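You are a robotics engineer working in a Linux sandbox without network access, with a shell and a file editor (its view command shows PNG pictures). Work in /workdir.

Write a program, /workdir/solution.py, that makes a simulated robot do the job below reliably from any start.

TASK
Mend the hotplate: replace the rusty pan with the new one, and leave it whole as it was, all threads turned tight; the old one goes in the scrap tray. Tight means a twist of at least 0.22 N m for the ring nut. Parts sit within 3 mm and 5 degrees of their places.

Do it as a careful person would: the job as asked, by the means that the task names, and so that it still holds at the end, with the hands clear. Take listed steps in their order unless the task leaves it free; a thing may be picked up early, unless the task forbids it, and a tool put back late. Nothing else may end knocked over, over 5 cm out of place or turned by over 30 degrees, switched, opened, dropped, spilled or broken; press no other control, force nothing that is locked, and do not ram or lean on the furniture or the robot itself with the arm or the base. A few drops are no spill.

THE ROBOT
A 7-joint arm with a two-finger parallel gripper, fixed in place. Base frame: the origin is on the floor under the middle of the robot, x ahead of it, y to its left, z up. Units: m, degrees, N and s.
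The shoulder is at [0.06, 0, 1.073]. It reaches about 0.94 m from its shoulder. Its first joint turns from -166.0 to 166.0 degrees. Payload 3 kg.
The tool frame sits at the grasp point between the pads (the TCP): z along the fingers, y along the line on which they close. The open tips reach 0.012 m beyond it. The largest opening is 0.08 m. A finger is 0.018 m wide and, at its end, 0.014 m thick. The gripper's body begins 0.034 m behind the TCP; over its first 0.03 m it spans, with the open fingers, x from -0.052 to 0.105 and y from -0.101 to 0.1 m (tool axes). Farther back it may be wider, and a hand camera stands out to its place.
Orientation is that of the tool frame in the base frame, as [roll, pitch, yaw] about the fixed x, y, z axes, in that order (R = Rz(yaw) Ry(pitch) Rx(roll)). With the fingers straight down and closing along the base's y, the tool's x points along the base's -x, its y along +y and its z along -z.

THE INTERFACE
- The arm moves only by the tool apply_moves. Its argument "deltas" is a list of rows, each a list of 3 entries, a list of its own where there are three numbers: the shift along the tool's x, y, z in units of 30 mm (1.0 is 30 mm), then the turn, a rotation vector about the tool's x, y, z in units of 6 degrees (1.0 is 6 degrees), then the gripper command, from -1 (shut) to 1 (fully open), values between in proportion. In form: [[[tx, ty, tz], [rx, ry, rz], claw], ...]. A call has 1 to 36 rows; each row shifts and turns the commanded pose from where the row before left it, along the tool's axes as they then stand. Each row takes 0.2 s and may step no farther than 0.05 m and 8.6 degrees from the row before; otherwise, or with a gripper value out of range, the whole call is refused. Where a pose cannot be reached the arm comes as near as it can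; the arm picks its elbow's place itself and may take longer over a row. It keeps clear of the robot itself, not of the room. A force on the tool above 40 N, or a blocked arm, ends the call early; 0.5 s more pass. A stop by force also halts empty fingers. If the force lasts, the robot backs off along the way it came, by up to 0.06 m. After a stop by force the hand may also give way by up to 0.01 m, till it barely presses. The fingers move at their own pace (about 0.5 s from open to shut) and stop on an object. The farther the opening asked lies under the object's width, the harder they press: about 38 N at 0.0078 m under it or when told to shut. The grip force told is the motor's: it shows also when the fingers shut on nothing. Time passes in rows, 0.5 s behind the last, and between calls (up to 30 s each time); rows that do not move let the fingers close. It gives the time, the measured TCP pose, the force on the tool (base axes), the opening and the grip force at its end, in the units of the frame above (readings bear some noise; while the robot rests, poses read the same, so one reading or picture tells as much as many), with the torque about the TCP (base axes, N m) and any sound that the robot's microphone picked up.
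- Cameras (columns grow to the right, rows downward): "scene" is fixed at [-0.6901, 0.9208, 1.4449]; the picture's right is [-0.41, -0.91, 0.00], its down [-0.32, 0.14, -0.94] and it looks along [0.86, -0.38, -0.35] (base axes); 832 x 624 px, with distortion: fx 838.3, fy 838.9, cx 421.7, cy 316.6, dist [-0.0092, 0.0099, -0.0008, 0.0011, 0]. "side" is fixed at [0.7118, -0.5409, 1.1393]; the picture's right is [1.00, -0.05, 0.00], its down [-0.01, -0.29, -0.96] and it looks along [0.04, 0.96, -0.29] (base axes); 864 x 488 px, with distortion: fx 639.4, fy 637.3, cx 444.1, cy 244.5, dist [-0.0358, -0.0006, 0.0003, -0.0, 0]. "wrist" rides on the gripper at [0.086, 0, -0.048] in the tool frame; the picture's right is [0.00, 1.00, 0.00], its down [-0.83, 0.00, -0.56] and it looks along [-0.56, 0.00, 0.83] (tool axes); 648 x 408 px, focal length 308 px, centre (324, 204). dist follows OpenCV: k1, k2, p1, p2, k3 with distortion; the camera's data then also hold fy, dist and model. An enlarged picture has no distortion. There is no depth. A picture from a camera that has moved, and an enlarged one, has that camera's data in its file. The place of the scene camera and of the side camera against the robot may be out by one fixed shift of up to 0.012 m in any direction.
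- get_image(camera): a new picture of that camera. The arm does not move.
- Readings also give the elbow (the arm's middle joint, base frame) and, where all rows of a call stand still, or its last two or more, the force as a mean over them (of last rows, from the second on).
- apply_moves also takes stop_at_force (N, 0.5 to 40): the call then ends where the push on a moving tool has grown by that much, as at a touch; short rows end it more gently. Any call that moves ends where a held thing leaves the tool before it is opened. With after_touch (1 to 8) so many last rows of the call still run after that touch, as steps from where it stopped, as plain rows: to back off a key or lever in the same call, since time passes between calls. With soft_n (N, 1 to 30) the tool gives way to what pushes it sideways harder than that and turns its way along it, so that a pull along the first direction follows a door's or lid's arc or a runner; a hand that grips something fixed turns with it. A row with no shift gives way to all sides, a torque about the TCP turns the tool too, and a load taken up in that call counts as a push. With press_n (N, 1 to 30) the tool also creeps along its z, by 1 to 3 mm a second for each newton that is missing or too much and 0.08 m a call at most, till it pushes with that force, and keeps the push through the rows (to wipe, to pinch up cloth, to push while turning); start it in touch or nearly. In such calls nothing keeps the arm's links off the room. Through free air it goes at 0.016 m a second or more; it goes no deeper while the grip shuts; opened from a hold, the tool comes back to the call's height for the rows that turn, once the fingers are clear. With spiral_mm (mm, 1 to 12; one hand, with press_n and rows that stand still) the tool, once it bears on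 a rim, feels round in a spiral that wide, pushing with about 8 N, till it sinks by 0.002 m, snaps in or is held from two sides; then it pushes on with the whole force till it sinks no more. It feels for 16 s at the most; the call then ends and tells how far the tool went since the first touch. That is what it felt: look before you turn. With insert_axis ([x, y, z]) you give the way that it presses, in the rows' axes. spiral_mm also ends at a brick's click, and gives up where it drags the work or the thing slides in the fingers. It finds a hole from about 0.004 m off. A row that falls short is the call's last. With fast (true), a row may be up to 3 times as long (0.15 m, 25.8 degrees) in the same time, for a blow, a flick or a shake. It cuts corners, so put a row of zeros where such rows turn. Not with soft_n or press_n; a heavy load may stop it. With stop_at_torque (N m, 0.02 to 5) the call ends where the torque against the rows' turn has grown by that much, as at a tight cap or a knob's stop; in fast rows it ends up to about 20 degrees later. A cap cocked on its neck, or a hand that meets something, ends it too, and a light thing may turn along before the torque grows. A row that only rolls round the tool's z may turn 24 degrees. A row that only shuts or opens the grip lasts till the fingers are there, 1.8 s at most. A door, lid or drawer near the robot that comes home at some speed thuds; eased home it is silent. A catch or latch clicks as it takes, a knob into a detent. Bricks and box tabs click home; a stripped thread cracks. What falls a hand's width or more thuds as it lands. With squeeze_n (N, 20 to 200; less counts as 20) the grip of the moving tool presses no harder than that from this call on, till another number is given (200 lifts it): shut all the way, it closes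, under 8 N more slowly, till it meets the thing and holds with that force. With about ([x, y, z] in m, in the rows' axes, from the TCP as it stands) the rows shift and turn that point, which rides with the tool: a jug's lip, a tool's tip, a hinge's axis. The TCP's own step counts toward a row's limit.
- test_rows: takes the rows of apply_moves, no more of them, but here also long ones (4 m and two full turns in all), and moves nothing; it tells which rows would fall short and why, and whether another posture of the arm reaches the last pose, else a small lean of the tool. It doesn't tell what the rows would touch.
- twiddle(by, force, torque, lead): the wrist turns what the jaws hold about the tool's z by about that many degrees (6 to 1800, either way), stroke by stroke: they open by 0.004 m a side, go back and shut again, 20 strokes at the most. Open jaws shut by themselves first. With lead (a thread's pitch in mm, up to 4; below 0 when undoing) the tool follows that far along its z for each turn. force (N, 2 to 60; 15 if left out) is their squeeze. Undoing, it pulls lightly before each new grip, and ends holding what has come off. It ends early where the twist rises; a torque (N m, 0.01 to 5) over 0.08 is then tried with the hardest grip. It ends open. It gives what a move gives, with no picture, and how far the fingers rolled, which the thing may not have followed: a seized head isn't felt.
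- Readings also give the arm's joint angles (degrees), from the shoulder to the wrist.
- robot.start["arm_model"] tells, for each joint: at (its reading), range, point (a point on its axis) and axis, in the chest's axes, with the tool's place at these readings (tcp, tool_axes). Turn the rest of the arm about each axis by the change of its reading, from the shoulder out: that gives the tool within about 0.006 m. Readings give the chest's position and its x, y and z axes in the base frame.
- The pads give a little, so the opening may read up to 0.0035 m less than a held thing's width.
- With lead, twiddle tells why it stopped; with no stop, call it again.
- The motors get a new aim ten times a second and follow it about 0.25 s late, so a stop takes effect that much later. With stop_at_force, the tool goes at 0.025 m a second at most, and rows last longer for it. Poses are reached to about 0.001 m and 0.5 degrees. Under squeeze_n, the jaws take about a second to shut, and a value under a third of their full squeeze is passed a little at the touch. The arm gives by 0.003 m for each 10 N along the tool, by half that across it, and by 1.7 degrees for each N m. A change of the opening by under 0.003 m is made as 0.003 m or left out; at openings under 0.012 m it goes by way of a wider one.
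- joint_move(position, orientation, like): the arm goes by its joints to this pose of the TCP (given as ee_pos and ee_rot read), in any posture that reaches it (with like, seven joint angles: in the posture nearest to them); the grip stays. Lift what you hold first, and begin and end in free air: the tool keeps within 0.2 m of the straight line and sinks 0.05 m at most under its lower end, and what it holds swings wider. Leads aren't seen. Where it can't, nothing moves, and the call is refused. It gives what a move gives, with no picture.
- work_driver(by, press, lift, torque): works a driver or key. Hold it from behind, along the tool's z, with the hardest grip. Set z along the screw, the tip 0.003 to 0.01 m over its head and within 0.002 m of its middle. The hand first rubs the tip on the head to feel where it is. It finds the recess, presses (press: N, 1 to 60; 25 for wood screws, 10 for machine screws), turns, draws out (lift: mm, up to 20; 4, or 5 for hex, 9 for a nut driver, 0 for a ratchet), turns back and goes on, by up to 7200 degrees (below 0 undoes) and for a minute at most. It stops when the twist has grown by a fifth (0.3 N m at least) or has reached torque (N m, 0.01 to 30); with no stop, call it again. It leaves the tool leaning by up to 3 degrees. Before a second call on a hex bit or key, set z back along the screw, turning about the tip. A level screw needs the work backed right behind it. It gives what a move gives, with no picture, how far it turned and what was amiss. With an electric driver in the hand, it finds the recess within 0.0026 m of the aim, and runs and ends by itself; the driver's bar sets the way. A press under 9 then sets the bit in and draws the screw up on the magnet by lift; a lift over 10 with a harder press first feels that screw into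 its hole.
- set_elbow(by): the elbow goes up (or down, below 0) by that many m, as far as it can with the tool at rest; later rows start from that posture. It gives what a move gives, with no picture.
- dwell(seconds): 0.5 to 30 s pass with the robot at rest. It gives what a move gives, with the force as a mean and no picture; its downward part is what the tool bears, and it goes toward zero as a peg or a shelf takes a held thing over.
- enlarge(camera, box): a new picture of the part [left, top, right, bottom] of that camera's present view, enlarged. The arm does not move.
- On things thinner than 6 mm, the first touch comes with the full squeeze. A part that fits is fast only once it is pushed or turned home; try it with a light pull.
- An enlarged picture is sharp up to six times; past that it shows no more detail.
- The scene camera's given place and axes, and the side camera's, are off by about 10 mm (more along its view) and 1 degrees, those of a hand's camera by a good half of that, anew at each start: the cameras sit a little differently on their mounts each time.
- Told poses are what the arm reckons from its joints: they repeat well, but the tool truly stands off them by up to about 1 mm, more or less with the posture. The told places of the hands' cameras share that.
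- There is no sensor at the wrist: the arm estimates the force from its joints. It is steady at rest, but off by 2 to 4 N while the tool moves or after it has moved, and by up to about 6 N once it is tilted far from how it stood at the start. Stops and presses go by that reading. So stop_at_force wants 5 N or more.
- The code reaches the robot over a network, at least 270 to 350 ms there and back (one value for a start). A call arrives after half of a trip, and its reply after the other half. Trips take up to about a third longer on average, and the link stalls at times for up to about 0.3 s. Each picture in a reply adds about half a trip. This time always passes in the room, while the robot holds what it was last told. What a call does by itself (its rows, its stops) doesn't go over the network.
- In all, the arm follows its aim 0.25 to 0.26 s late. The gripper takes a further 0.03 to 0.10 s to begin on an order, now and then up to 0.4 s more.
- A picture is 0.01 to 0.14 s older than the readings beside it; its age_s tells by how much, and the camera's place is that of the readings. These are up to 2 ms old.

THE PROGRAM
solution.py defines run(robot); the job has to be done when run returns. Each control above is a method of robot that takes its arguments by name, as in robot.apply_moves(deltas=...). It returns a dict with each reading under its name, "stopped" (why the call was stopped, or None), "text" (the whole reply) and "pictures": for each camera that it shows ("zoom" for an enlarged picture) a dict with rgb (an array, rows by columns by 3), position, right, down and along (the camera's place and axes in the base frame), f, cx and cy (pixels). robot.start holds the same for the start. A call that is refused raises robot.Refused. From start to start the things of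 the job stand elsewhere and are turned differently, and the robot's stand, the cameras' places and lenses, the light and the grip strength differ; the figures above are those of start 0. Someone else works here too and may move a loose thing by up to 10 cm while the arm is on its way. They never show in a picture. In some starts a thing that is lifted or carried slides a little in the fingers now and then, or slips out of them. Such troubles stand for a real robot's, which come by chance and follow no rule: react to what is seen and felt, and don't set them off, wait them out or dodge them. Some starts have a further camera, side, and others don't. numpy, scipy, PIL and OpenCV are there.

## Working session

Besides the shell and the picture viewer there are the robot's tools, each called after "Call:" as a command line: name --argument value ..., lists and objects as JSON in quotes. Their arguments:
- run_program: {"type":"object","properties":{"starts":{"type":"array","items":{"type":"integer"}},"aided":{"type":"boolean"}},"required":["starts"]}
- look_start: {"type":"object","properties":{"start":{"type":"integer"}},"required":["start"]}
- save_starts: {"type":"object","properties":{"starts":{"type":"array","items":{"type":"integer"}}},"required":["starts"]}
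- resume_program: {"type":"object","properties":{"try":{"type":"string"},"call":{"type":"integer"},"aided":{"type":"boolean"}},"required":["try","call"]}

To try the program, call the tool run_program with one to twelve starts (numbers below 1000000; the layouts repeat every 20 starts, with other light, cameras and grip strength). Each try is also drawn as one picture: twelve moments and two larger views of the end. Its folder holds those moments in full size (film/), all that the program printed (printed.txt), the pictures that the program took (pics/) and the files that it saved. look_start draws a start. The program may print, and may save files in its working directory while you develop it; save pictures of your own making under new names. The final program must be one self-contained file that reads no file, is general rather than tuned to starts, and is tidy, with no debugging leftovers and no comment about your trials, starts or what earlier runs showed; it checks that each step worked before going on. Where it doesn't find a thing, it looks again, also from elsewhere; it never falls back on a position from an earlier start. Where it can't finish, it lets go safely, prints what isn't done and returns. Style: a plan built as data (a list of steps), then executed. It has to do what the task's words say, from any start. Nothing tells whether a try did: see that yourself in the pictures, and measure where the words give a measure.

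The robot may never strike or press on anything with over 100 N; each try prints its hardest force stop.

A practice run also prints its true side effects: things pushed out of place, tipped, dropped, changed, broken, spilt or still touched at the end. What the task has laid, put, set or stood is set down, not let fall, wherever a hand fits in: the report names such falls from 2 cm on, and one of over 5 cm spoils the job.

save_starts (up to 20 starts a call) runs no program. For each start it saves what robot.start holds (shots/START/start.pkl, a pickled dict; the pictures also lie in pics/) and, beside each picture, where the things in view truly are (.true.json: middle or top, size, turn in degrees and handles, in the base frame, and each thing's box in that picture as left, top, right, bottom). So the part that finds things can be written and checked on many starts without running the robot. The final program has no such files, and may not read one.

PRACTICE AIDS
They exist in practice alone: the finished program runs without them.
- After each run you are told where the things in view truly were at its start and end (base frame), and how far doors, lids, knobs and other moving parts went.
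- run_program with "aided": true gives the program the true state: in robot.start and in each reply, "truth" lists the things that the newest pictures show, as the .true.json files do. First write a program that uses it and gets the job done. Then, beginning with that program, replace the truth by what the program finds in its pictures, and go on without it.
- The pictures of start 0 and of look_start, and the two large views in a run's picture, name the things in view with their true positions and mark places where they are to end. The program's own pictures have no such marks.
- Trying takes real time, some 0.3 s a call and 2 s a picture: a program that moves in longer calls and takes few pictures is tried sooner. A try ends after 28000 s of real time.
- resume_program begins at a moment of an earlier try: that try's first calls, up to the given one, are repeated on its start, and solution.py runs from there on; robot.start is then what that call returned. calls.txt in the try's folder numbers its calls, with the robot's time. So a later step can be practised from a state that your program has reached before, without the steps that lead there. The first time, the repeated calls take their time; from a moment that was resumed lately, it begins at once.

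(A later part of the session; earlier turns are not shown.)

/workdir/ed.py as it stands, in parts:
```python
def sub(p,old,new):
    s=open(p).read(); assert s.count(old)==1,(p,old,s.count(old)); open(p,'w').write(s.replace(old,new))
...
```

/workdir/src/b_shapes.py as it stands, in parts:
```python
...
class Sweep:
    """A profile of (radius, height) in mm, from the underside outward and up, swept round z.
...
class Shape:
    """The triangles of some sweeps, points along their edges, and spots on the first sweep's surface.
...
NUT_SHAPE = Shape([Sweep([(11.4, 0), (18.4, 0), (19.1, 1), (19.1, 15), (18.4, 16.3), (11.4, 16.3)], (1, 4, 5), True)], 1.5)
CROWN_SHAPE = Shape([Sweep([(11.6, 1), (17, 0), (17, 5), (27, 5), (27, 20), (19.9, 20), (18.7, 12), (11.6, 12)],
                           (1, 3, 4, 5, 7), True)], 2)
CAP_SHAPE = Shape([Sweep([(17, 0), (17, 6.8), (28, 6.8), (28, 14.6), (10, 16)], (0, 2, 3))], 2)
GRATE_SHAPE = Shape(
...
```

```bash
cd /workdir; cat src/f_look*
```

```text
# ------------------------------------------------------------------------------------------ looking

NOMINAL_MOUNT = FLIP @ frame((0.086, 0, -0.0475), (0, 0, 90)) @ frame(turn=(-34.25, 0, 0))
MOUNT_SPREAD = (6, 6, 6, 1, 1, 1)
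LIKELY, GONE, FOUND, SURE, SLANT_DOUBT, IN_SIGHT = 0.1, 0.44, 0.55, 0.8, 0.12, 0.4
FAR, NEAR = 0.55, 0.2
CLIMB, SAG = 12 * MM, 0.15
TILTS = (0, 15, 30, 45, 60, 90, 180)
CALIBRATION_VIEWS = [(0, (0, 0, 0)), (-80, (0, 0, 0)), (0, (0, -20, 0)), (80, (20, 0, 0)), (160, (0, 0, 0))]
SEARCH_VIEWS = [(0, FAR, 0), (0, 0.35, 100), (0, 0.35, -80), (0, 0.35, 170), (0.3, FAR, 0), (-0.3, FAR, 0)]


def attitudes(thing, tilts):
    """The ways in which a thing may be lying at these tilts, coarsely."""
    yaws = range(0, thing.period, 10) if thing.period else [0]
    return [frame(turn=tilt * heading(way)) @ upright(yaw=yaw)
            for tilt in tilts for way in range(0, 360, {0: 360, 180: 360, 15: 45}.get(tilt, 30)) for yaw in yaws]


def likelier(flat, slanted):
    """Of two scores with their poses; a free slant fits anything a little better, so its score counts for less."""
    return flat if flat[0] > slanted[0] - SLANT_DOUBT else (slanted[0] - SLANT_DOUBT, slanted[1])


class Lookout:
    """Takes the camera about and keeps the bench's poses up to date. A held part has no pose, but a hold in the hand."""

    def __init__(self, robot):
        self.robot = robot
        self.arm = Arm(robot)
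        self.bench = Bench(self.arm)
        self.eye = Eye(NOMINAL_MOUNT, self.bench.things)
        self.held = self.hold = self.view = None
        self.gains, self.lost = np.ones(3), {}

    # ---- getting about

    def safe_heights(self, hands):
        """How high the hand has to be at each of these poses; a load may sag, and a lost thing may be anywhere."""
        points = np.concatenate([HAND_POINTS, finger_points(self.arm.gap)])
        if self.held:
            load = transform(self.hold, self.held.shape.points[::3])
            points = np.concatenate([points, load - SAG * np.outer(norm(load, axis=1), UP)])
        heights = self.bench.passing_heights(hands, points)
        return np.maximum(heights, self.bench.body.top + 0.12) if self.lost else heights

    def travel(self, goal):
        """Goes to a pose in free air, over the things on the way. A load is kept low, so that it could not fall far."""
        arm, goal = self.arm, self.arm.drawn_in(goal)
        stride = 0.02 if self.held else 0.03
        if apart(place_of(goal), place_of(arm.hand)) > 5 * MM or norm(turn_of(inv(goal) @ arm.hand)) > 5:
            way, ends = arm.path(arm.hand, goal, 10 * MM, eased=True), (arm.hand[2, 3], goal[2, 3])
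            heights = np.maximum(self.safe_heights(way), min(ends))
            if self.held:
                heights[[0, -1]] = np.maximum(heights[[0, -1]], ends)
                rows = np.arange(len(way))
                heights = np.max(heights - CLIMB * abs(rows - rows[:, None]), axis=1)
                way = [arm.drawn_in(at_height(pose, height)) for pose, height in zip(way, heights)]
                if not (arm.move(way[0], stride) and arm.pass_through(way)):
                    raise Trouble(f"the {self.held.name} was not carried all the way")
            else:
                for pose in (arm.hand, goal):
                    if pose[2, 3] < heights.max() - 2 * MM:
                        arm.go(arm.drawn_in(at_height(pose, heights.max())), stride)
        arm.go(goal, stride)

    def vantage(self, target, distance, roll=0.0, lean=(0, 0, 0)):
        """The hand's pose that brings the target into the middle of the picture; with no roll, the camera is toward the robot."""
        hand = upright(target, bearing(target - self.arm.shoulder) + roll) @ frame(turn=lean)
        return self.arm.drawn_in(hand @ frame(-transform(self.eye.mount, distance * UP)), 10 * MM)

    def look(self, hand=None):
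        """A view from where the hand is, or from a pose that is first raised clear of the things under it."""
        if hand is not None:
            self.travel(at_height(hand, max(hand[2, 3], *self.safe_heights([hand]))))
        self.arm.rest()
        picture = self.robot.get_image(camera="wrist")["pictures"]["wrist"]
        self.view = View(picture, self.arm.hand, self.arm.gap, [(self.held, self.hold)] * bool(self.held), self.gains)
        return self.view

    def overview(self, target, distance=FAR, turn=0.0):
        """A view of the target from the hotplate's front, or from that far round it."""
        roll = yaw_of(self.bench.body.pose) + 90 - bearing(target - self.arm.shoulder) + turn
        return self.look(self.vantage(target, distance, np.clip(wrapped(roll - ROLL_MIDDLE) + ROLL_MIDDLE, -95, 185)))

    # ---- the first look round

    def survey(self):
        """Finds the hotplate, learns from it how the camera sits on the hand, and charts the bench round it."""
        arm, bench = self.arm, self.bench
        arm.open_to(FULL_OPENING)
        ahead = arm.bearing(arm.hand)
        for turn in (0, 35, -35, 70, -70):
            place = arm.shoulder + 0.42 * heading(ahead + turn) + 0.18 * UP
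            arm.go(upright(place, ahead + turn) @ frame(turn=(0, 10, 0)))
            if self.home_in() and self.calibrate():
                break
        else:
            raise Trouble("the hotplate is nowhere to be seen")
        self.chart_board()
        self.lost = dict.fromkeys((bench.tray, bench.new_pan), bench.body.pose)

    def home_in(self):
        """Looks for the hotplate from afar, and tells if two views from different sides agree on where it is."""
        last = None
        for roll in (45, -15, 45, -15):
            if not self.find_hotplate(self.look()):
                break
            middle = self.bench.grate.middle
            if last is not None and norm(middle - last) < 30 * MM:
                return True
            self.arm.go(self.vantage(middle, FAR, roll))
            last = middle
        return False

    def stack_up(self, grate_pose):
        """Takes the hotplate to be standing whole under its grate."""
        bench = self.bench
        bench.body.pose = grate_pose @ inv(upright(bench.grate.seat * UP, 45))
        for part in bench.parts:
            part.pose = None if part is bench.new_pan else bench.seat(part)

    def find_hotplate(self, view):
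        """Looks all over a view, at any height, for the grate's ring with a rusty pan under it."""
        bench, eye, camera = self.bench, self.eye, self.eye.camera(view)
        for thing in bench.things:
            thing.pose = None
        pixels = lattice(*(np.arange(18, size, 36) for size in view.size))
        rays = np.column_stack([(pixels - view.centre) / view.focal, np.ones(len(pixels))]) @ camera[:3, :3].T
        poses = [upright(place_of(camera) - ray * drop / ray[2]) for drop in 0.3 * 1.05 ** np.arange(16) for ray in rays if ray[2] < -0.5]
        poses = [pose for pose in poses if apart(place_of(pose), self.arm.shoulder) < 1]
        rings = [pose for _, pose in eye.search([view], bench.grate, poses, nearby(36, 4))[:150]
                 if eye.search([view], bench.old_pan, [pose], nearby(6, 2))[0][0] > 2 * LIKELY]
        grates = eye.search([view], bench.grate, [ring @ upright(yaw=yaw) for ring in rings[:12] for yaw in range(0, 90, 5)], nearby(4, 2))
        if not grates or grates[0][0] < FOUND:
            return False
        self.stack_up(grates[0][1])
        return True

    def sight_grate(self, view):
        """The best score and pose for the grate in a close view, within a few centimetres of where it was."""
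        eye, grate = self.eye, self.bench.grate
        poses = [raised(grate.pose, rise) @ upright(yaw=yaw) for rise in around(0.035, 0.005) for yaw in around(6, 2)]
        return eye.best_fit([view], grate, [eye.search([view], grate, poses, nearby(32, 2))[0][1]], (3, 3, 3, 0, 0, 2))

    def calibrate(self):
        """Goes round the hotplate, and fits it, the camera's mount and the gains to the views; tells if they agree."""
        bench, eye, mount = self.bench, self.eye, self.eye.mount
        views = [self.look(self.vantage(bench.cap.middle, NEAR + 0.08))]
        score, pose = self.sight_grate(views[0])
        if score < FOUND:
            return False
        self.stack_up(pose)
        views += [self.look(self.vantage(bench.cap.middle, NEAR, roll, lean)) for roll, lean in CALIBRATION_VIEWS]
        self.fit_mount(views)
        if eye.score(views, bench.grate) < SURE:
            eye.mount = mount
            return False
        backs = transform(inv(eye.mount), finger_backs(self.arm.gap))
        white = np.median([view.image[view.cells(backs[view.shows(backs)])] for view in views], axis=(0, 1))
        self.gains = self.gains * FINGER_WHITE / white
        return True

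    def fit_mount(self, views):
        """Shifts the mount till all the views put the grate in one place, then fits it together with the hotplate."""
        bench, eye, spread = self.bench, self.eye, (4, 4, 4, 0, 0, 2)
        seen = np.concatenate([place_of(self.sight_grate(view)[1]) for view in views])
        slopes = np.concatenate([np.hstack([np.eye(3), -view.hand[:3, :3]]) for view in views])
        place, shift = np.linalg.lstsq(slopes, seen, rcond=None)[0].reshape(2, 3)
        eye.mount = frame(shift) @ eye.mount
        self.stack_up(upright(place, yaw_of(bench.grate.pose)))
        eye.fit(views, {bench.grate: spread}, (7, 5, 3, 3), MOUNT_SPREAD)
        self.stack_up(bench.grate.pose)
        front = max(QUARTERS, key=lambda yaw: sum(self.knob_shows(view, yaw) for view in views))
        self.stack_up(bench.grate.pose @ upright(yaw=front))
        things = (bench.body, bench.grate, bench.cap, bench.old_pan)
        eye.fit(views, dict.fromkeys(things, spread), (5, 4, 3, 2, 1.5, 1.5), MOUNT_SPREAD, by_fingers=True)

    def knob_shows(self, view, yaw):
        """How dark it is where the knob would be, were the hotplate turned by yaw."""
        spots = transform(self.bench.body.pose @ upright(yaw=yaw), MM * np.array([55, -120, 35]) + nearby(6, 3, 6))
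        spots = transform(inv(self.eye.camera(view)), spots)
        return np.mean(view.colour_map(DARK)[view.cells(spots)] * view.shows(spots) * ~Screen(self.eye.scene(view)).hides(spots))

    def chart_board(self):
        """Finds the board that the hotplate stands on, and the table's edges round it."""
        bench, board = self.bench, self.bench.board
        views = [self.overview(transform(bench.body.pose, side * 0.2 * heading(0))) for side in (-1, 1)]
        pose = raised(bench.body.pose, -board.height)
        for scale in (1, 0.2):
            shifts = scale * lattice(around(0.15, 6 * MM), around(0.09, 6 * MM), [0]) @ pose[:3, :3].T
            poses = [pose @ upright(yaw=scale * yaw) for yaw in around(16, 1)]
            scores = np.array([np.mean([self.paler_within(view, pose, shifts) for view in views], axis=0) for pose in poses])
            turn, shift = np.unravel_index(np.argmax(scores), scores.shape)
            pose = frame(shifts[shift]) @ poses[turn]
        if scores.max() < 2 * LIKELY:
            raise Trouble("the board's edges do not show")
        board.pose = pose
        front, skew = self.table_edge(views, board.pose @ upright(yaw=-90), board.half[::-1])
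        square = board.pose @ upright(yaw=skew)
        left, right = (self.table_edge(views, square @ upright(yaw=yaw), board.half)[0] for yaw in (180, 0))
        bench.table.half = np.array([left + right, front + board.half[1]]) / 2
        bench.table.pose = square @ frame(((right - left) / 2, (board.half[1] - front) / 2, -bench.table.height))
        bench.backdrop.pose = board.pose @ frame((0, board.half[1] + bench.backdrop.half[1] + 25 * MM, 0))

    def paler_within(self, view, pose, shifts):
        """How clearly the wood is paler inside the board's outline than outside, were it at the pose moved by each shift."""
        board, camera = self.bench.board, self.eye.camera(view)
        rim = board.shape.points[board.shape.crease][::5]
        outward = np.cross(board.shape.tangents[board.shape.crease][::5], UP)
        inner, outer = (view.cells(transform(inv(camera) @ pose, rim + side * 5 * MM * outward) + (shifts @ camera[:3, :3])[:, None])
                        for side in (-1, 1))
        red, _, blue = np.log(view.image + 10).transpose(2, 0, 1)
        wood, pale = view.colour_map(WOOD), blue - red
        alike = wood[inner] * wood[outer] * (abs(red[inner] - red[outer]) < 0.35)
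        return np.mean(alike * np.clip((pale[inner] - pale[outer]) / 0.2, -1, 1), axis=1)

    def table_edge(self, views, outward, half):
        """The distance and the skew of the table's edge along the x axis of outward: there the wood ends, or else the view."""
        distances, skews, along = half[0] + np.arange(16, 330, 2) * MM, around(6, 0.5), np.linspace(-half[1], half[1], 40)
        lines = lattice(distances, skews, along)
        points = np.column_stack([lines[:, 0] - lines[:, 2] * np.tan(np.radians(lines[:, 1])), lines[:, 2], 0 * lines[:, 2]])
        step, shown = 0, 0
        for view in views:
            inner, outer = (transform(inv(self.eye.camera(view)) @ outward, points + side * 5 * MM * heading(0)) for side in (-1, 1))
            bright, wood = np.log(view.image[..., 1] + 10), view.colour_map(WOOD)[view.cells(inner)]
            step += view.shows(outer) * wood * np.clip((bright[view.cells(inner)] - bright[view.cells(outer)]) / 0.4, 0, 1)
            shown += view.shows(outer)
        step, shown = (values.reshape(len(distances), len(skews), -1).mean(axis=2) for values in (step, shown))
        step = step / np.maximum(shown, 0.3)
        ends = (step.max(axis=1) > 0.4) | (shown.max(axis=1) < 0.3)
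        first = np.argmax(ends) if ends.any() else len(distances) - 1
        number, skew = np.unravel_index(np.argmax(step[first:first + 20]), (20, len(skews)))
        return distances[first + number], skews[skew]

    # ---- keeping track

    def lose(self, thing, pose):
        """Notes that the thing is to be looked for, and the pose in which it was last known."""
        self.lost[thing] = pose
        if isinstance(thing, Part):
            thing.pose = None

    @contextlib.contextmanager
    def with_riders(self, thing):
        """Whatever lies on the thing keeps its place on it while the thing's pose is put right."""
        riders = {part: inv(thing.pose) @ part.pose for part in self.bench.riders(thing)}
        try:
            yield
        finally:
            for part, offset in riders.items():
                part.pose = thing.pose @ offset

    def lying_flat(self, views, thing, pose, sideways, turn):
        """The best score and pose for the thing lying flat on what is under it, within so many mm and degrees of this pose."""
        yaws = yaw_of(pose) + around(turn * bool(thing.period), 2)
        levels = self.bench.levels(thing, place_of(pose), sideways * MM)
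        side = overturned(thing.height / 2) if pose[2, 2] < 0 else np.eye(4)
        poses = [upright((*pose[:2, 3], level), yaw) @ side for level in levels or [pose[2, 3]] for yaw in yaws]
        found = self.eye.search(views, thing, poses, nearby(sideways, 1.5))
        return self.eye.best_fit(views, thing, [pose for _, pose in found[:3]], (2, 2, 0.4, 0, 0, 2))

    def follow(self, view, thing):
        """Fits a thing that may have moved a little to the view; it is lost if it does not show there."""
        for carrier in (self.bench.body, self.bench.tray):
            if thing in self.bench.riders(carrier) and self.eye.shown(view, carrier) > IN_SIGHT:
                self.follow(view, carrier)
        score, pose = self.lying_flat([view], thing, thing.pose, 12, 6)
        if score < SURE and thing is not self.bench.body:
            score, pose = likelier((score, pose), self.eye.pinpoint([view], thing, [thing.pose], nearby(12, 1.5, 3)))
        if score < FOUND * self.eye.legible(view, thing, pose):
            self.lose(thing, thing.pose)
            raise Trouble(f"the {thing.name} is not where it should be")
        with self.with_riders(thing):
            thing.pose = self.eye.way_up([view], thing, pose)

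    def misses(self, view, things):
        """Tells if one of the things does not show where it was. The largest, which may hide others, is then lost."""
        eye = self.eye
        missing = [thing for thing in things if eye.shown(view, thing) > 0.6
                   and eye.search([view], thing, [thing.pose], nearby(6, 1.5))[0][0] < GONE * eye.legible(view, thing, thing.pose)]
        if missing:
            thing = max(missing, key=lambda thing: thing.half[0])
            self.lose(thing, thing.pose)
        return bool(missing)

    def mind_neighbours(self):
        """Makes sure that the loose things round the hand are where they were."""
        loose = [thing for thing in (self.bench.tray, *self.bench.parts) if self.bench.parked(thing)]
        if self.misses(self.view, [thing for thing in loose if apart(thing.middle, place_of(self.arm.hand)) < 0.2]):
            raise Trouble("something near the hand has been moved")

    def glance(self):
        """Finds what is lost, and looks over the bench for anything else that is not where it was."""
        unchecked = [thing for thing in self.bench.things[1:] if thing is not self.held]
        while True:
            for thing in list(self.lost):
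                with self.with_riders(thing):
                    self.find(thing)
                unchecked.remove(thing)
            if not self.misses(self.overview(self.bench.body.middle), unchecked):
                return

    def resting(self, thing, turns, points, slack):
        """Poses of the thing in each of these turns, with its middle over each of these points."""
        drops = [(turn, (thing.lowest(turn) - thing.lowest(np.eye(4))) * UP + transform(turn, thing.height / 2 * UP) * (1, 1, 0)) for turn in turns]
        return [frame((*point[:2], level) - drop) @ turn
                for point in points for level in self.bench.levels(thing, point, slack) for turn, drop in drops]

    def find(self, thing):
        """Searches the table for a lost thing from one side after another, and looks closely at what may be it."""
        bench, near, last, tried = self.bench, place_of(self.lost[thing]), thing.pose, []
        cells = transform(bench.table.pose, lattice(around(bench.table.half[0], 60 * MM), around(bench.table.half[1] + 0.06, 60 * MM), [0]))
        level = self.resting(thing, attitudes(thing, (0,)), cells, 30 * MM)
        aslant = level if thing.period else self.resting(thing, attitudes(thing, (30, 60, 90)), cells[apart(cells, near) < 0.14], 30 * MM)
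        for aside, distance, turn in SEARCH_VIEWS:
            view = self.overview(np.array([*near[:2], bench.board.top]) + aside * bench.board.pose[:3, 0], distance, turn)
            for poses in (level, aslant):
                for score, pose in self.eye.search([view], thing, poses, nearby(30, 5 * distance) @ bench.table.pose[:3, :3].T):
                    middle = transform(pose, thing.height / 2 * UP)
                    if score > LIKELY and all(apart(middle, other) > 20 * MM for other in tried) and not bench.crowded_out(thing, pose):
                        tried.append(middle)
                        if self.examine(thing, pose):
                            thing.pose = thing.turned_like(thing.pose, self.lost.pop(thing))
                            return
                        thing.pose = last
                        break
        raise Trouble(f"the {thing.name} is nowhere to be seen")

    def examine(self, thing, pose):
        """Looks at a thing that may be near this pose from the two sides that show it best; tells if it is there."""
        thing.pose = pose
        middle, preview = thing.middle, copy.copy(self.view)
        hands, shown = [self.vantage(middle, 0.24 + thing.half[0], roll) for roll in range(-90, 181, 45)], []
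        for preview.hand in hands:
            shown.append(self.eye.shown(preview, thing) - 0.001 * abs(self.arm.roll(preview.hand)))
        pair = max(itertools.combinations(range(len(hands)), 2), key=lambda two: shown[two[0]] + shown[two[1]] - (two[1] - two[0] < 2))
        views = [self.look(hands[number]) for number in pair]
        score, pose = self.lying_flat(views, thing, pose, 24, (thing.period or 0) / 2)
        poses = self.resting(thing, attitudes(thing, TILTS if isinstance(thing, Part) else (0,)), [middle], 30 * MM)
        if score < SURE and poses:
            score, pose = likelier((score, pose), self.eye.pinpoint(views, thing, poses, nearby(24, 3, 6)))
        thing.pose = self.eye.way_up(views, thing, pose)
        return score > FOUND and not self.bench.crowded_out(thing, thing.pose)

    def sight_held(self):
        """Measures how the held part sits in the fingers, if it is to be seen there."""
        part, view = self.held, self.look()
        is_pan = part in self.bench.pans
        poses = [view.hand @ turned(self.hold, turn, place_of(WALL_PINCH)) for turn in lattice(around(4 * is_pan, 4), around(24, 4), [0])]
        shifts = lattice(around(12 * MM, MM), around(MM, MM), around(12 * MM, MM)) @ view.hand[:3, :3].T
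        poses = [view.hand @ self.hold, *self.eye.narrow([view], part, poses, shifts, (3, 1.5) * is_pan, 0.7)]
        score, pose = self.eye.best_fit([view], part, poses, (2, 2, 2, 3, 2, 3) if is_pan else (2, 0.5, 2, 1, 2, 1), view.hand)
        if score > FOUND * self.eye.legible(view, part, pose):
            self.hold = view.carried[part] = inv(view.hand) @ pose
```

```bash
cd /workdir; cat src/g_job*; cat devlog.py flips.py ed.py t31.py odd.py
```

```text
# ------------------------------------------------------------------------------------------ the job

STANDOFF, HOVER, LIFT = 60 * MM, 35 * MM, 36 * MM
TWISTS_NM = (0.35, 0.35, 0.3, 0.26)


class Job(Lookout):
    """The skills that the plan's steps call on, and the checks that say whether a step is done."""

    def __init__(self, robot):
        super().__init__(robot)
        self.tightened = False

    # ---- taking

    def close_in(self, part, place=None):
        """Looks at the part from right over it, brings the open fingers round it, and gives the grip."""
        arm = self.arm
        arm.open_to(part.opening)
        for _ in range(4):
            grip = self.bench.best_grip(part, part.pose, place)
            if grip is None:
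                raise Trouble(f"the hand has no room to take the {part.name}")
            expected = part.pose @ grip
            self.follow(self.look(expected @ frame(STANDOFF * UP)), part)
            self.mind_neighbours()
            grip = self.bench.nearest_grip(part, expected)
            if near(part.pose @ grip, expected, 5 * MM, 5):
                break
        goal = part.pose @ grip
        if all(arm.move(arm.drawn_in(goal @ frame(short * UP), -MM), guard=BUMP_N) for short in (22 * MM, 0)):
            return grip
        if near(arm.hand, goal, 4 * MM, 5):
            arm.move(arm.hand @ frame(MM * UP))
            return grip
        self.bench.bumps.append(goal)
        self.draw_back()
        self.lose(part, part.pose)
        raise Trouble(f"the fingers met something on their way to the {part.name}")

    def take(self, part, place):
        arm, bench = self.arm, self.bench
        grip = self.close_in(part, place)
        if part is bench.nut and bench.on_stud(part):
            self.unscrew()
        else:
            arm.open_to(0)
        self.held, self.hold, part.pose = part, bench.hold_of(part, grip), None
        if not (self.gripping() and arm.move(arm.drawn_in(raised(arm.hand, LIFT), -MM), guard=20)):
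            self.lose(part, arm.hand @ self.hold)
            self.let_go()
            raise Trouble(f"the {part.name} did not come up with the fingers")

    def unscrew(self):
        """Undoes the nut by half turns, with a light pull after each, and ends holding it."""
        arm, self.tightened = self.arm, False
        axis, yaw = place_of(arm.aim), arm.bearing(arm.aim)
        for stroke in range(12):
            begin, end = (upright(axis + min((stroke + done) * THREAD_PITCH / 2, THREAD_HEIGHT + MM) * UP, yaw + roll)
                          for done, roll in ((0, ROLL_MIDDLE - 90), (1, ROLL_MIDDLE + 90)))
            arm.move(begin, free=False)
            arm.open_to(0)
            arm.move(raised(end, MM), free=False)
            if arm.move(raised(end, 13 * MM), stride=MM, guard=7, free=False):
                return
            arm.move(end, free=False)
            arm.open_to(self.bench.nut.opening)
        self.draw_back()
        raise Trouble("the ring nut does not come off")

    def gripping(self):
        return self.arm.gap > 0.4 * self.held.width

    # ---- putting

    def line_up(self, place):
        """Holds the part over the place and looks at both; gives the hand's pose at the landing, and the part's droop under it."""
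        part, landing = self.held, None
        for _ in range(4):
            aimed, (merit, landing, droop) = landing, self.bench.best_landing(self.hold, place)
            if not np.isfinite(merit):
                raise Trouble(f"the hand has no room to put the {part.name} down")
            if aimed is not None and near(aimed, landing, 3 * MM, 3):
                break
            self.travel(raised(landing, place.entry + droop + HOVER))
            self.sight_held()
            if place.mate and self.eye.shown(self.view, place.mate) > IN_SIGHT:
                self.follow(self.view, place.mate)
            self.mind_neighbours()
        return landing, droop

    def put(self, place):
        """Lowers the held part till it touches; lets go of it if it has come all the way down, and looks how it lies."""
        arm, part = self.arm, self.held
        landing, droop = self.line_up(place)
        if all(arm.move(arm.drawn_in(raised(landing, place.entry + droop + over), -MM), guard=BUMP_N) for over in (HOVER / 2, 4 * MM)):
            arm.move(raised(landing, -4 * MM), guard=TOUCH_N + 4 * (droop > 2 * MM))
        if not self.gripping():
            raise Trouble(f"the {part.name} slipped out")
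        if arm.hand[2, 3] - landing[2, 3] > (2.5 if place.mate else 6) * MM + droop / 3:
            arm.go(arm.drawn_in(raised(landing, place.entry + droop + HOVER)), 10 * MM)
            raise Trouble(f"the {part.name} does not go down into its place")
        part.pose = part.turned_like(place.pose(), landing @ self.hold)
        self.let_go()
        self.follow(self.look(), part)

    def let_go(self):
        part, self.held = self.held, None
        self.arm.open_to(part.opening)
        self.draw_back()

    def draw_back(self):
        """Draws the open fingers back along their length."""
        arm = self.arm
        arm.move(arm.drawn_in(arm.hand @ frame(20 * MM * UP), -MM), guard=BUMP_N)
        arm.go(arm.drawn_in(arm.hand @ frame((STANDOFF - 20 * MM) * UP)))

    def carry(self, part, place):
        """Brings the part to the place, or to a free spot where the hand cannot get it there in one go."""
        bench = self.bench
        if self.held and self.held is not part:
            self.put(bench.free_place(self.held))
        if not self.held:
            if bench.best_grip(part, part.pose, place) is None:
                place = bench.free_place(part)
            self.take(part, place)
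        elif not np.isfinite(bench.best_landing(self.hold, place)[0]):
            place = bench.free_place(part)
        self.put(place)

    # ---- skills

    def set_aside(self, part):
        self.carry(part, self.bench.free_place(part))

    def scrap(self, part):
        self.carry(part, self.bench.scrap_place(part))

    def fit(self, part):
        self.carry(part, self.bench.seat_place(part))

    def twist(self, by, torque):
        """Turns the nut on by so many degrees, and tells if the twist rose to the torque before that."""
        return "torque" in (self.arm.twiddle(by=by, lead=THREAD_PITCH / MM, torque=torque, force=30)["stopped"] or "")

    def tighten(self, part):
        """Runs the nut down its thread, and proves it with short twists: as hard a one as the fingers can give without slipping."""
        self.close_in(part)
        for _ in range(2):
            if self.twist(720, TWISTS_NM[0]):
                break
        self.tightened = any(self.twist(45, torque) for torque in TWISTS_NM)
        self.arm.open_to(part.opening)
        self.draw_back()
        self.follow(self.look(), part)

    # ---- checks

    def fitted(self, part):
        return self.bench.seated(part, THREAD_HEIGHT * (part is self.bench.nut))

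    def tight(self, part):
        return self.tightened and self.bench.seated(part)

    def out_of_the_way(self, part):
        """Whether the part is set aside, or all that belongs under it is as it should be."""
        bench = self.bench
        under = bench.stack[:bench.stack.index(part)]
        return bench.parked(part) or all(self.tight(other) if other is bench.nut else self.fitted(other) for other in under)

    def take_stock(self):
        """Brings up to date what is known of the bench and of the hand's load."""
        self.arm.rest()
        if self.held and not self.gripping():
            self.lose(self.held, self.arm.hand @ self.hold)
            self.held = None
        if self.bench.table.pose is None:
            self.survey()
        if self.lost or not self.held:
            self.glance()

    def leave(self):
        """Sets down whatever is still held, and lifts the hand clear."""
        for _ in range(3):
            with contextlib.suppress(Trouble, self.robot.Refused):
                if self.held and self.gripping():
                    self.set_aside(self.held)
        self.arm.move(self.arm.drawn_in(raised(self.arm.hand, 0.1), 20 * MM), guard=BUMP_N)


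# ------------------------------------------------------------------------------------------ the plan

Step = collections.namedtuple("Step", "words part skill done")
MOST_TRIES, MOST_ALIKE_TROUBLES = 12, 8


def make_plan(job):
    bench = job.bench
    return [
        Step("take off the pot grate", bench.grate, job.set_aside, job.out_of_the_way),
        Step("take off the burner cap", bench.cap, job.set_aside, job.out_of_the_way),
        Step("take off the flame crown", bench.crown, job.set_aside, job.out_of_the_way),
        Step("undo the ring nut", bench.nut, job.set_aside, job.out_of_the_way),
        Step("put the rusty pan in the scrap tray", bench.old_pan, job.scrap, bench.scrapped),
        Step("fit the new pan", bench.new_pan, job.fit, job.fitted),
        Step("put the ring nut on its thread", bench.nut, job.fit, job.fitted),
        Step("tighten the ring nut", bench.nut, job.tighten, job.tight),
        Step("fit the flame crown", bench.crown, job.fit, job.fitted),
        Step("fit the burner cap", bench.cap, job.fit, job.fitted),
        Step("fit the pot grate", bench.grate, job.fit, job.fitted),
    ]


def run(robot):
    """Looks over the bench and works on the first step that is not done, till all are."""
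    job = Job(robot)
    plan = make_plan(job)
    left, tries, troubles = plan, collections.Counter(), collections.Counter()
    while left and tries[left[0]] < MOST_TRIES and max(troubles.values(), default=0) < MOST_ALIKE_TROUBLES:
        try:
            job.take_stock()
            left = list(itertools.dropwhile(lambda step: step.done(step.part), plan))
            if left:
                tries[left[0]] += 1
                left[0].skill(left[0].part)
        except (Trouble, robot.Refused) as trouble:
            troubles[str(trouble)] += 1
            print(f"Trouble: {trouble}.")
    job.leave()
    print("Not done: " + "; ".join(step.words for step in left) + "." if left else "The hotplate is mended.")


# ====================================================================== DEV LOGGING (not in the final program)
import pickle as _pickle, time as _time
np.set_printoptions(precision=1, suppress=True, linewidth=220)
_S = dict(n=0, t=0.0, truth={}, f=None, job=None)
_NAMES = {'board': 'maple pastry board'}
def _log(*a):
    if _S['f'] is None: _S['f'] = open('log.txt', 'w')
    print('%6.1f' % _S['t'], *a, file=_S['f'], flush=True)
class _Robot:
    def __init__(s, r):
        s._r = r; s.start = r.start; s.Refused = r.Refused
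        if 'arm_model' not in s.start: s.start = dict(s.start, arm_model={'point': [[0.06, 0, 0]] * 2})
    def __getattr__(s, name):
        f = getattr(s._r, name)
        def call(**k):
            try: out = f(**k)
            except s.Refused as e:
                _log('REFUSED', name, e); raise
            _S['calls'] = _S.get('calls', 0) + 1
            _S['ff'] = out.get('finger_force')
            _S['t'] = out.get('time_s', _S['t'])
            if out.get('stopped') and name != 'get_image' and 'as much as was asked' not in out['stopped']: _log('  stop[%d]' % _S['calls'], name, out['stopped'][:52], np.array(out.get('ft_force')), 'gap', out.get('finger_gap'))
            if name == 'twiddle': _log('  twiddle', out.get('fingers rolled'), out['stopped'], out['moment'], out['ee_pos'])
            if out.get('heard'): _log('  heard', out['heard'])
            if name == 'get_image':
                _S['truth'] = {t['name']: t for t in out.get('truth') or [] if 'centre' in t}; _S['pic'] = out['pictures']['wrist']
            return out
        return call
def _err(thing, pose=None):
    pose = thing.pose if pose is None else pose
    t = _S['truth'].get(_NAMES.get(thing.name, thing.name))
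    if pose is None: return 'None'
    mid = transform(pose, thing.height / 2 * UP)
    return 'at %s tilt %.1f' % (mid / MM, tilt_of(pose)) + (' ERR %s' % ((mid - np.array(t['centre'])) / MM) if t else '')
def _wrap(cls, name, after=None, before=None):
    f = getattr(cls, name)
    def g(self, *a, **k):
        if before: before(self, *a, **k)
        t = _time.process_time()
        try: r = f(self, *a, **k)
        except Trouble as e:
            if not getattr(e, 'logged', 0): _log('TROUBLE in', name, e); e.logged = 1
            raise
        _S['cpu'] = _time.process_time() - t
        if after: after(self, r, *a, **k)
        return r
    setattr(cls, name, g)
def _saved(self, view, *a):
    n = _S['n'] = _S['n'] + 1; p = _S['pic']
    cv2.imwrite('v%03d.png' % n, p['rgb'][:, :, ::-1])
    _pickle.dump(dict(hand=view.hand, gap=self.arm.gap, f=p['f'], cx=p['cx'], cy=p['cy'], truth=_S['truth'], mount=self.eye.mount, gains=self.gains, held=self.held and self.held.name, hold=self.hold, call=_S['calls'],
                      poses={t.name: t.pose for t in [*self.bench.things, self.bench.table, self.bench.backdrop]}, table=self.bench.table.half, lost={t.name: v for t, v in self.lost.items()}, tight=self.tightened), open('v%03d.pkl' % n, 'wb'))
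def _sc(self, view, thing):
    return 'score %.2f shown %.2f' % (self.eye.score([view], thing), self.eye.shown(view, thing))
def _held(self, r):
    part = self.held; part.pose = self.view.hand @ self.hold; s = _sc(self, self.view, part); e = _err(part); part.pose = None
    d = inv(_S['hold']) @ self.hold
    _log('  v%d held' % _S['n'], part.name, r, s, e, 'changed', (place_of(self.hold) - place_of(_S['hold'])) / MM, '%.1f' % norm(turn_of(d)))
def _glanced(self, view):
    _log('  v%d glance' % _S['n'], ' '.join('%s %.2f/%.2f' % (t.name.split()[-1], self.eye.search([view], t, [t.pose], nearby(6, 2))[0][0], self.eye.shown(view, t)) for t in self.bench.things[1:] if t.pose is not None))
_wrap(Lookout, 'look', _saved)
_wrap(Lookout, 'overview', lambda self, v, target, *a: _glanced(self, v) if not a and self.bench.table.pose is not None else None)
_wrap(Lookout, 'survey', lambda self, r: _log('survey: gains', self.gains * 100, 'mount', (place_of(self.eye.mount) - place_of(NOMINAL_MOUNT)) / MM, 'body', _err(self.bench.body), 'board', _err(self.bench.board), 'table', self.bench.table.half / MM))
_wrap(Lookout, 'follow', lambda self, r, view, thing: _log('  v%d follow' % _S['n'], thing.name, _sc(self, view, thing), _err(thing)))
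_wrap(Lookout, 'sight_held', _held, lambda self: _S.update(hold=self.hold))
_wrap(Lookout, 'lose', None, lambda self, thing, near: _log('  v%d LOSE' % _S['n'], thing.name))
_wrap(Lookout, 'examine', lambda self, r, thing, pose: _log('  v%d examine' % _S['n'], thing.name, r, 'flat %.2f' % _S['pin'], _err(thing), 'cpu %.0f' % _S['cpu']))
_wrap(Eye, 'pinpoint', lambda self, r, v, thing, *a: _log('     slanted %.2f' % r[0], _err(thing, r[1])))
_wrap(Lookout, 'lying_flat', lambda self, r, *a: _S.update(pin=r[0]))
for _n in ('set_aside', 'scrap', 'fit', 'tighten'):
    _wrap(Job, _n, None, lambda self, part, _n=_n: _log('STEP[%d]' % _S['calls'], _n, part.name))
_wrap(Job, 'close_in', lambda self, grip, part, *a: _log('  gripped at tilt %.0f roll %.0f off' % (tilt_of(self.arm.hand), self.arm.roll(self.arm.hand)), (place_of(self.arm.hand) - place_of(part.pose @ grip)) / MM))
_wrap(Job, 'take', lambda self, r, part, place: _log('  taken gap %.1f force %s' % (self.arm.gap / MM, _S['ff'])))
_wrap(Job, 'line_up', lambda self, r, place: (_S.update(landing=r[0]), _log('  lined up tilt %.0f roll %.0f droop %.1f' % (tilt_of(r[0]), self.arm.roll(r[0]), r[1] / MM))))
_wrap(Job, 'let_go', None, lambda self: _log('  let go, off', (place_of(self.arm.hand) - place_of(_S.get('landing', np.eye(4)))) / MM))
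for _n in ('put', 'take_stock'): _wrap(Job, _n)
_run = run
def run(robot):
    t = _time.process_time()
    try: _run(_Robot(robot))
    finally: _log('END cpu %.0f' % (_time.process_time() - t), 'pictures', _S['n'])

# deliberate edge drops and flips, practice only
_KINDS = ('edge', 'flip', 'edge')
def _run(robot):
    job = Job(robot); b, arm = job.bench, job.arm
    rng = np.random.default_rng(int(abs(robot.start['ee_pos'][1]) * 1e5) + 7)
    def achieve(skill, part, done):
        for k in range(14):
            try:
                job.take_stock()
                if done(part): return True
                skill(part)
            except Trouble as e:
                _log('T', e)
                if 'nowhere' in str(e): break
        print('FAILED', skill.__name__, part.name); return False
    def drop(part, kind):
        place = b.free_place(part); spot = place_of(place.pose())
        if kind == 'edge':
            job.take(part, place)
            way = unit((spot - b.body.middle) * (1, 1, 0)); r = 0.08; out = rng.uniform(-2, 16) * MM
            while b.body.outside(b.body.middle + r * way) < out: r += 0.001
            p = b.body.middle + r * way; p[2] = b.body.top + rng.uniform(25, 45) * MM + part.height
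            job.travel(upright(p, yaw_of(arm.hand)))
        else:
            grips = part.grips; part.grips = [(g, 0) for g, _ in grips if abs(lean_of(g)[1] - 48) < 1]
            try: job.take(part, None)
            finally: part.grips = grips
            spot = spot + 0.03 * unit((spot - b.body.middle) * (1, 1, 0))
            hands = [upright(spot + 0.085 * UP, yaw) @ frame(turn=(0, -78, 0)) for yaw in range(0, 360, 15)]
            room = [min(t.clearance(transform(h, HAND_POINTS), 2).min() for t in (*b.obstacles(part), b.backdrop)) - abs(abs(arm.roll(h) - 0) - 90) * 0.2 * MM - (arm.slack(h) < 0) - (abs(arm.roll(h) - 45) > 130) for h in hands]
            h = hands[int(np.argmax(room))]
            job.travel(at_height(h, 0.92)); arm.go(h)
        arm.open_to(part.opening); arm.rest(); _log('  DROPPED', kind, part.name)
        job.lose(part, arm.hand @ job.hold); job.held = None
        arm.go(raised(arm.hand, 0.08)); arm.go(upright(place_of(arm.hand), yaw_of(arm.hand)))
    if not achieve(job.set_aside, b.grate, b.parked): return
    for part in (b.cap, b.crown):
        for kind in _KINDS:
            try: drop(part, kind)
            except Trouble as e: _log('T(drop)', e)
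            if not achieve(job.fit, part, job.fitted): return
            _log('RESULT', kind, part.name, _err(part))
        if not achieve(job.set_aside, part, b.parked): return
    job.leave()
def sub(p,old,new):
    s=open(p).read(); assert s.count(old)==1,(p,old,s.count(old)); open(p,'w').write(s.replace(old,new))
def between(p,a,b,new):
    s=open(p).read(); i=s.index(a); j=s.index(b,i) if b else len(s); open(p,'w').write(s[:i]+new+s[j:])
A,S,T,V,D,B,L,G=['/workdir/src/'+n+'.py' for n in 'a_geometry b_shapes b_things c_vision d_arm e_bench f_look g_job'.split()]
from dev import *
import re
g={}; loadsrc(g); globals().update(g)
np.set_printoptions(precision=1,suppress=True)
def side(run,ns,name,pose=None):
    J,d,names=state(g,run,ns[-1]); views=[state(g,run,n)[0].view for n in ns]
    t=names[name]; J.eye.mount=d['mount']
    if t.pose is None: return None
    for c in (J.bench.body,):
        pass
    sc,pose=J.lying_flat(views,t,t.pose,12 if len(ns)==1 else 24,6)
    if sc<SURE: sc,pose=likelier((sc,pose),J.eye.pinpoint(views,t,[t.pose],nearby(12,1.5,3)))
    if sc<FOUND: return None
    two=[J.eye.best_fit(views,t,[one],(3,3,5,1,1,0)) for one in (pose,pose@overturned(t.waist))]
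    ev=[J.eye.evidence(views,t,p) for _,p in two]
    return sc,ev[0],ev[1],ev[1]/ev[0],tilt_of(pose)
if __name__=='__main__':
  out=[]
  for run in sorted(glob.glob('/workdir/runs/'+sys.argv[1])):
    for m in re.finditer(r'v(\d+) (follow|examine) (burner cap|flame crown) (?!False)',open(run+'/log.txt').read()):
        n=int(m[1]); ns=[n] if m[2]=='follow' else [n-1,n]
        if n>100: continue
        r=side(run,ns,m[3])
        if r: out.append((m[3],r[3],run[-12:],ns,r))
  for name in ('burner cap','flame crown'):
    o=sorted([x for x in out if x[0]==name],key=lambda x:-x[1]); print(name,len(o),'median %.2f'%np.median([x[1] for x in o]))
    for x in o[:14]: print('  ',x[2],x[3],' '.join('%.2f'%v for v in x[4]))
import sys,re,glob
import numpy as np, os; LIM=int(os.environ.get("LIM",14))
for run in sorted(sum((glob.glob('/workdir/runs/%s*'%a) for a in sys.argv[1:]),[])):
    print("==",run.split("/")[-1]); k=0
    for l in open(run+'/log.txt'):
        l=l.rstrip(); odd=bool(re.search('TROUBLE|DROPPED|examine|LOSE|slanted|False|REFUSED|left the tool|END|heard',l))
        if 'stop[' in l and 'twiddle' not in l: odd=True
        m=re.search(r'score ([\d.]+)',l)
        if m and float(m[1])<0.72: odd=True
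        m=re.search(r'ERR \[(.*?)\]',l)
        if m and 'survey' not in l:
            e=np.array(m[1].split(),float)
            if 'hotplate' in l: e[2]+=15
            if abs(e[:2]).max()>3 or abs(e[2])>2: odd=True
        if 'glance' in l:
            bad=[x for x in re.findall(r'(\w+) ([\d.]+)/([\d.]+)',l) if float(x[1])<0.62 and float(x[2])>0.55]
            if bad: print(l[:22],bad)
            continue
        m=re.search(r'droop ([\d.]+)',l)
        if m and float(m[1])>25: odd=True
        m=re.search(r'let go, off \[(.*?)\]',l)
        if m and abs(np.array(m[1].split(),float)).max()>3: odd=True
        if re.search(r'examine (scrap tray|new pan) True flat 0.[89]|let go, off .*[0-9]{3}|END',l): odd=False
        if odd and (k:=k+1)<=LIM: print(re.sub(' +',' ',l)[:170])
```

```bash
cd /workdir; export OMP_NUM_THREADS=1 OPENBLAS_NUM_THREADS=1; cp -r src old/src_050
python - <<'E'
from ed import *
sub(S,"""CROWN_SHAPE = Shape([Sweep([(11.6, 1), (17, 0), (17, 5), (27, 5), (27, 20), (19.9, 20), (18.7, 12), (11.6, 12)],
                           (1, 3, 4, 5, 7), True)], 2)""","""CROWN_SHAPE = Shape([Sweep([(11.6, 1.6), (13, 0), (19.7, 0), (27, 5.2), (27, 20), (19.9, 20), (18.7, 12), (11.6, 12)],
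                           (0, 3, 4, 5, 7), True)], 2)""")
sub(S,"Sweep([(17, 0), (17, 6.8), (28, 6.8), (28, 14.6), (10, 16)], (0, 2, 3))","Sweep([(16.2, 0), (18, 1.8), (18, 6.8), (28, 6.8), (28, 14.7), (10, 16)], (1, 3, 4))")
E
ls runs | tail -40; (timeout 560 python t31.py '050*' > /tmp/t31_050.txt 2>&1 &  timeout 560 python t31.py '040*' > /tmp/t31_040.txt 2>&1; wait); cat /tmp/t31_050.txt /tmp/t31_040.txt
```

```text
039_start101
039_start220
039_start240
039_start276
040_start301
040_start303
040_start305
040_start306
040_start308
040_start310
040_start312
040_start313
040_start316
040_start317
040_start318
040_start319
041_start319
042_start303
043_start303
044_start303
045_start320
045_start322
045_start324
045_start327
045_start329
045_start331
045_start332
045_start334
045_start335
045_start341
045_start345
045_start347
046_start0
047_start0
048_start0
049_start324
050_start350
050_start351
050_start353
050_start354
burner cap 78 median 0.64
   050_start353 [31] 0.82 51.35 75.74 1.47 0.00
   050_start353 [24, 25] 0.81 135.79 185.84 1.37 0.00
   050_start354 [24, 25] 0.85 137.35 187.82 1.37 0.00
   050_start353 [75, 76] 0.86 136.73 185.63 1.36 0.00
   050_start351 [26, 27] 0.81 131.71 176.61 1.34 0.00
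   050_start354 [29, 30] 0.83 138.76 184.21 1.33 0.00
   050_start353 [80] 0.87 67.65 88.49 1.31 0.41
   050_start351 [41, 42] 0.88 140.41 180.55 1.29 0.00
   050_start354 [34] 0.86 69.21 88.65 1.28 0.34
   050_start353 [54, 55] 0.89 138.97 176.03 1.27 0.00
   050_start351 [100] 0.85 41.33 48.06 1.16 70.63
   050_start353 [40, 41] 0.80 140.09 153.95 1.10 89.84
   050_start351 [73] 0.84 41.10 35.15 0.86 133.61
   050_start353 [45] 0.86 60.54 51.56 0.85 0.00
flame crown 1 median 0.61
   050_start353 [99] 0.98 129.92 79.14 0.61 0.00
burner cap 48 median 0.63
   040_start308 [54] 0.98 68.83 51.48 0.75 0.00
   040_start303 [25] 0.98 66.67 48.18 0.72 0.00
   040_start308 [24] 0.98 68.94 49.07 0.71 0.00
   040_start301 [24] 0.98 67.44 47.72 0.71 0.00
   040_start303 [61] 0.98 68.43 48.09 0.70 0.00
   040_start312 [25] 0.97 66.13 46.18 0.70 0.00
   040_start312 [62] 0.98 67.33 46.68 0.69 0.00
   040_start319 [24] 0.97 66.89 45.63 0.68 0.00
   040_start319 [55] 0.98 69.01 46.95 0.68 0.00
   040_start301 [55] 0.98 68.64 46.66 0.68 0.00
   040_start312 [64] 0.96 63.67 42.60 0.67 0.00
   040_start308 [56] 0.96 65.94 43.90 0.67 0.00
   040_start310 [24] 0.97 66.05 43.55 0.66 0.00
   040_start303 [63] 0.95 63.81 41.93 0.66 0.00
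flame crown 51 median 0.57
   040_start305 [28, 29] 0.96 260.65 177.16 0.68 0.00
   040_start319 [28] 0.90 123.43 82.40 0.67 0.00
   040_start301 [51] 0.92 129.19 84.59 0.65 0.00
   040_start301 [28] 0.93 129.46 84.15 0.65 0.00
   040_start318 [56] 0.94 134.58 87.05 0.65 0.00
   040_start319 [51] 0.91 124.63 79.63 0.64 0.00
   040_start310 [26] 0.94 123.79 75.97 0.61 0.00
   040_start312 [27] 0.96 126.61 76.40 0.60 0.00
   040_start303 [54, 55] 0.92 263.39 156.80 0.60 0.00
   040_start318 [30] 0.94 137.55 81.61 0.59 0.00
   040_start303 [57] 0.94 132.86 78.74 0.59 0.00
   040_start316 [57] 0.91 124.51 73.71 0.59 0.00
   040_start303 [29] 0.92 130.57 76.97 0.59 0.00
   040_start306 [51] 0.88 114.84 67.64 0.59 0.00
```

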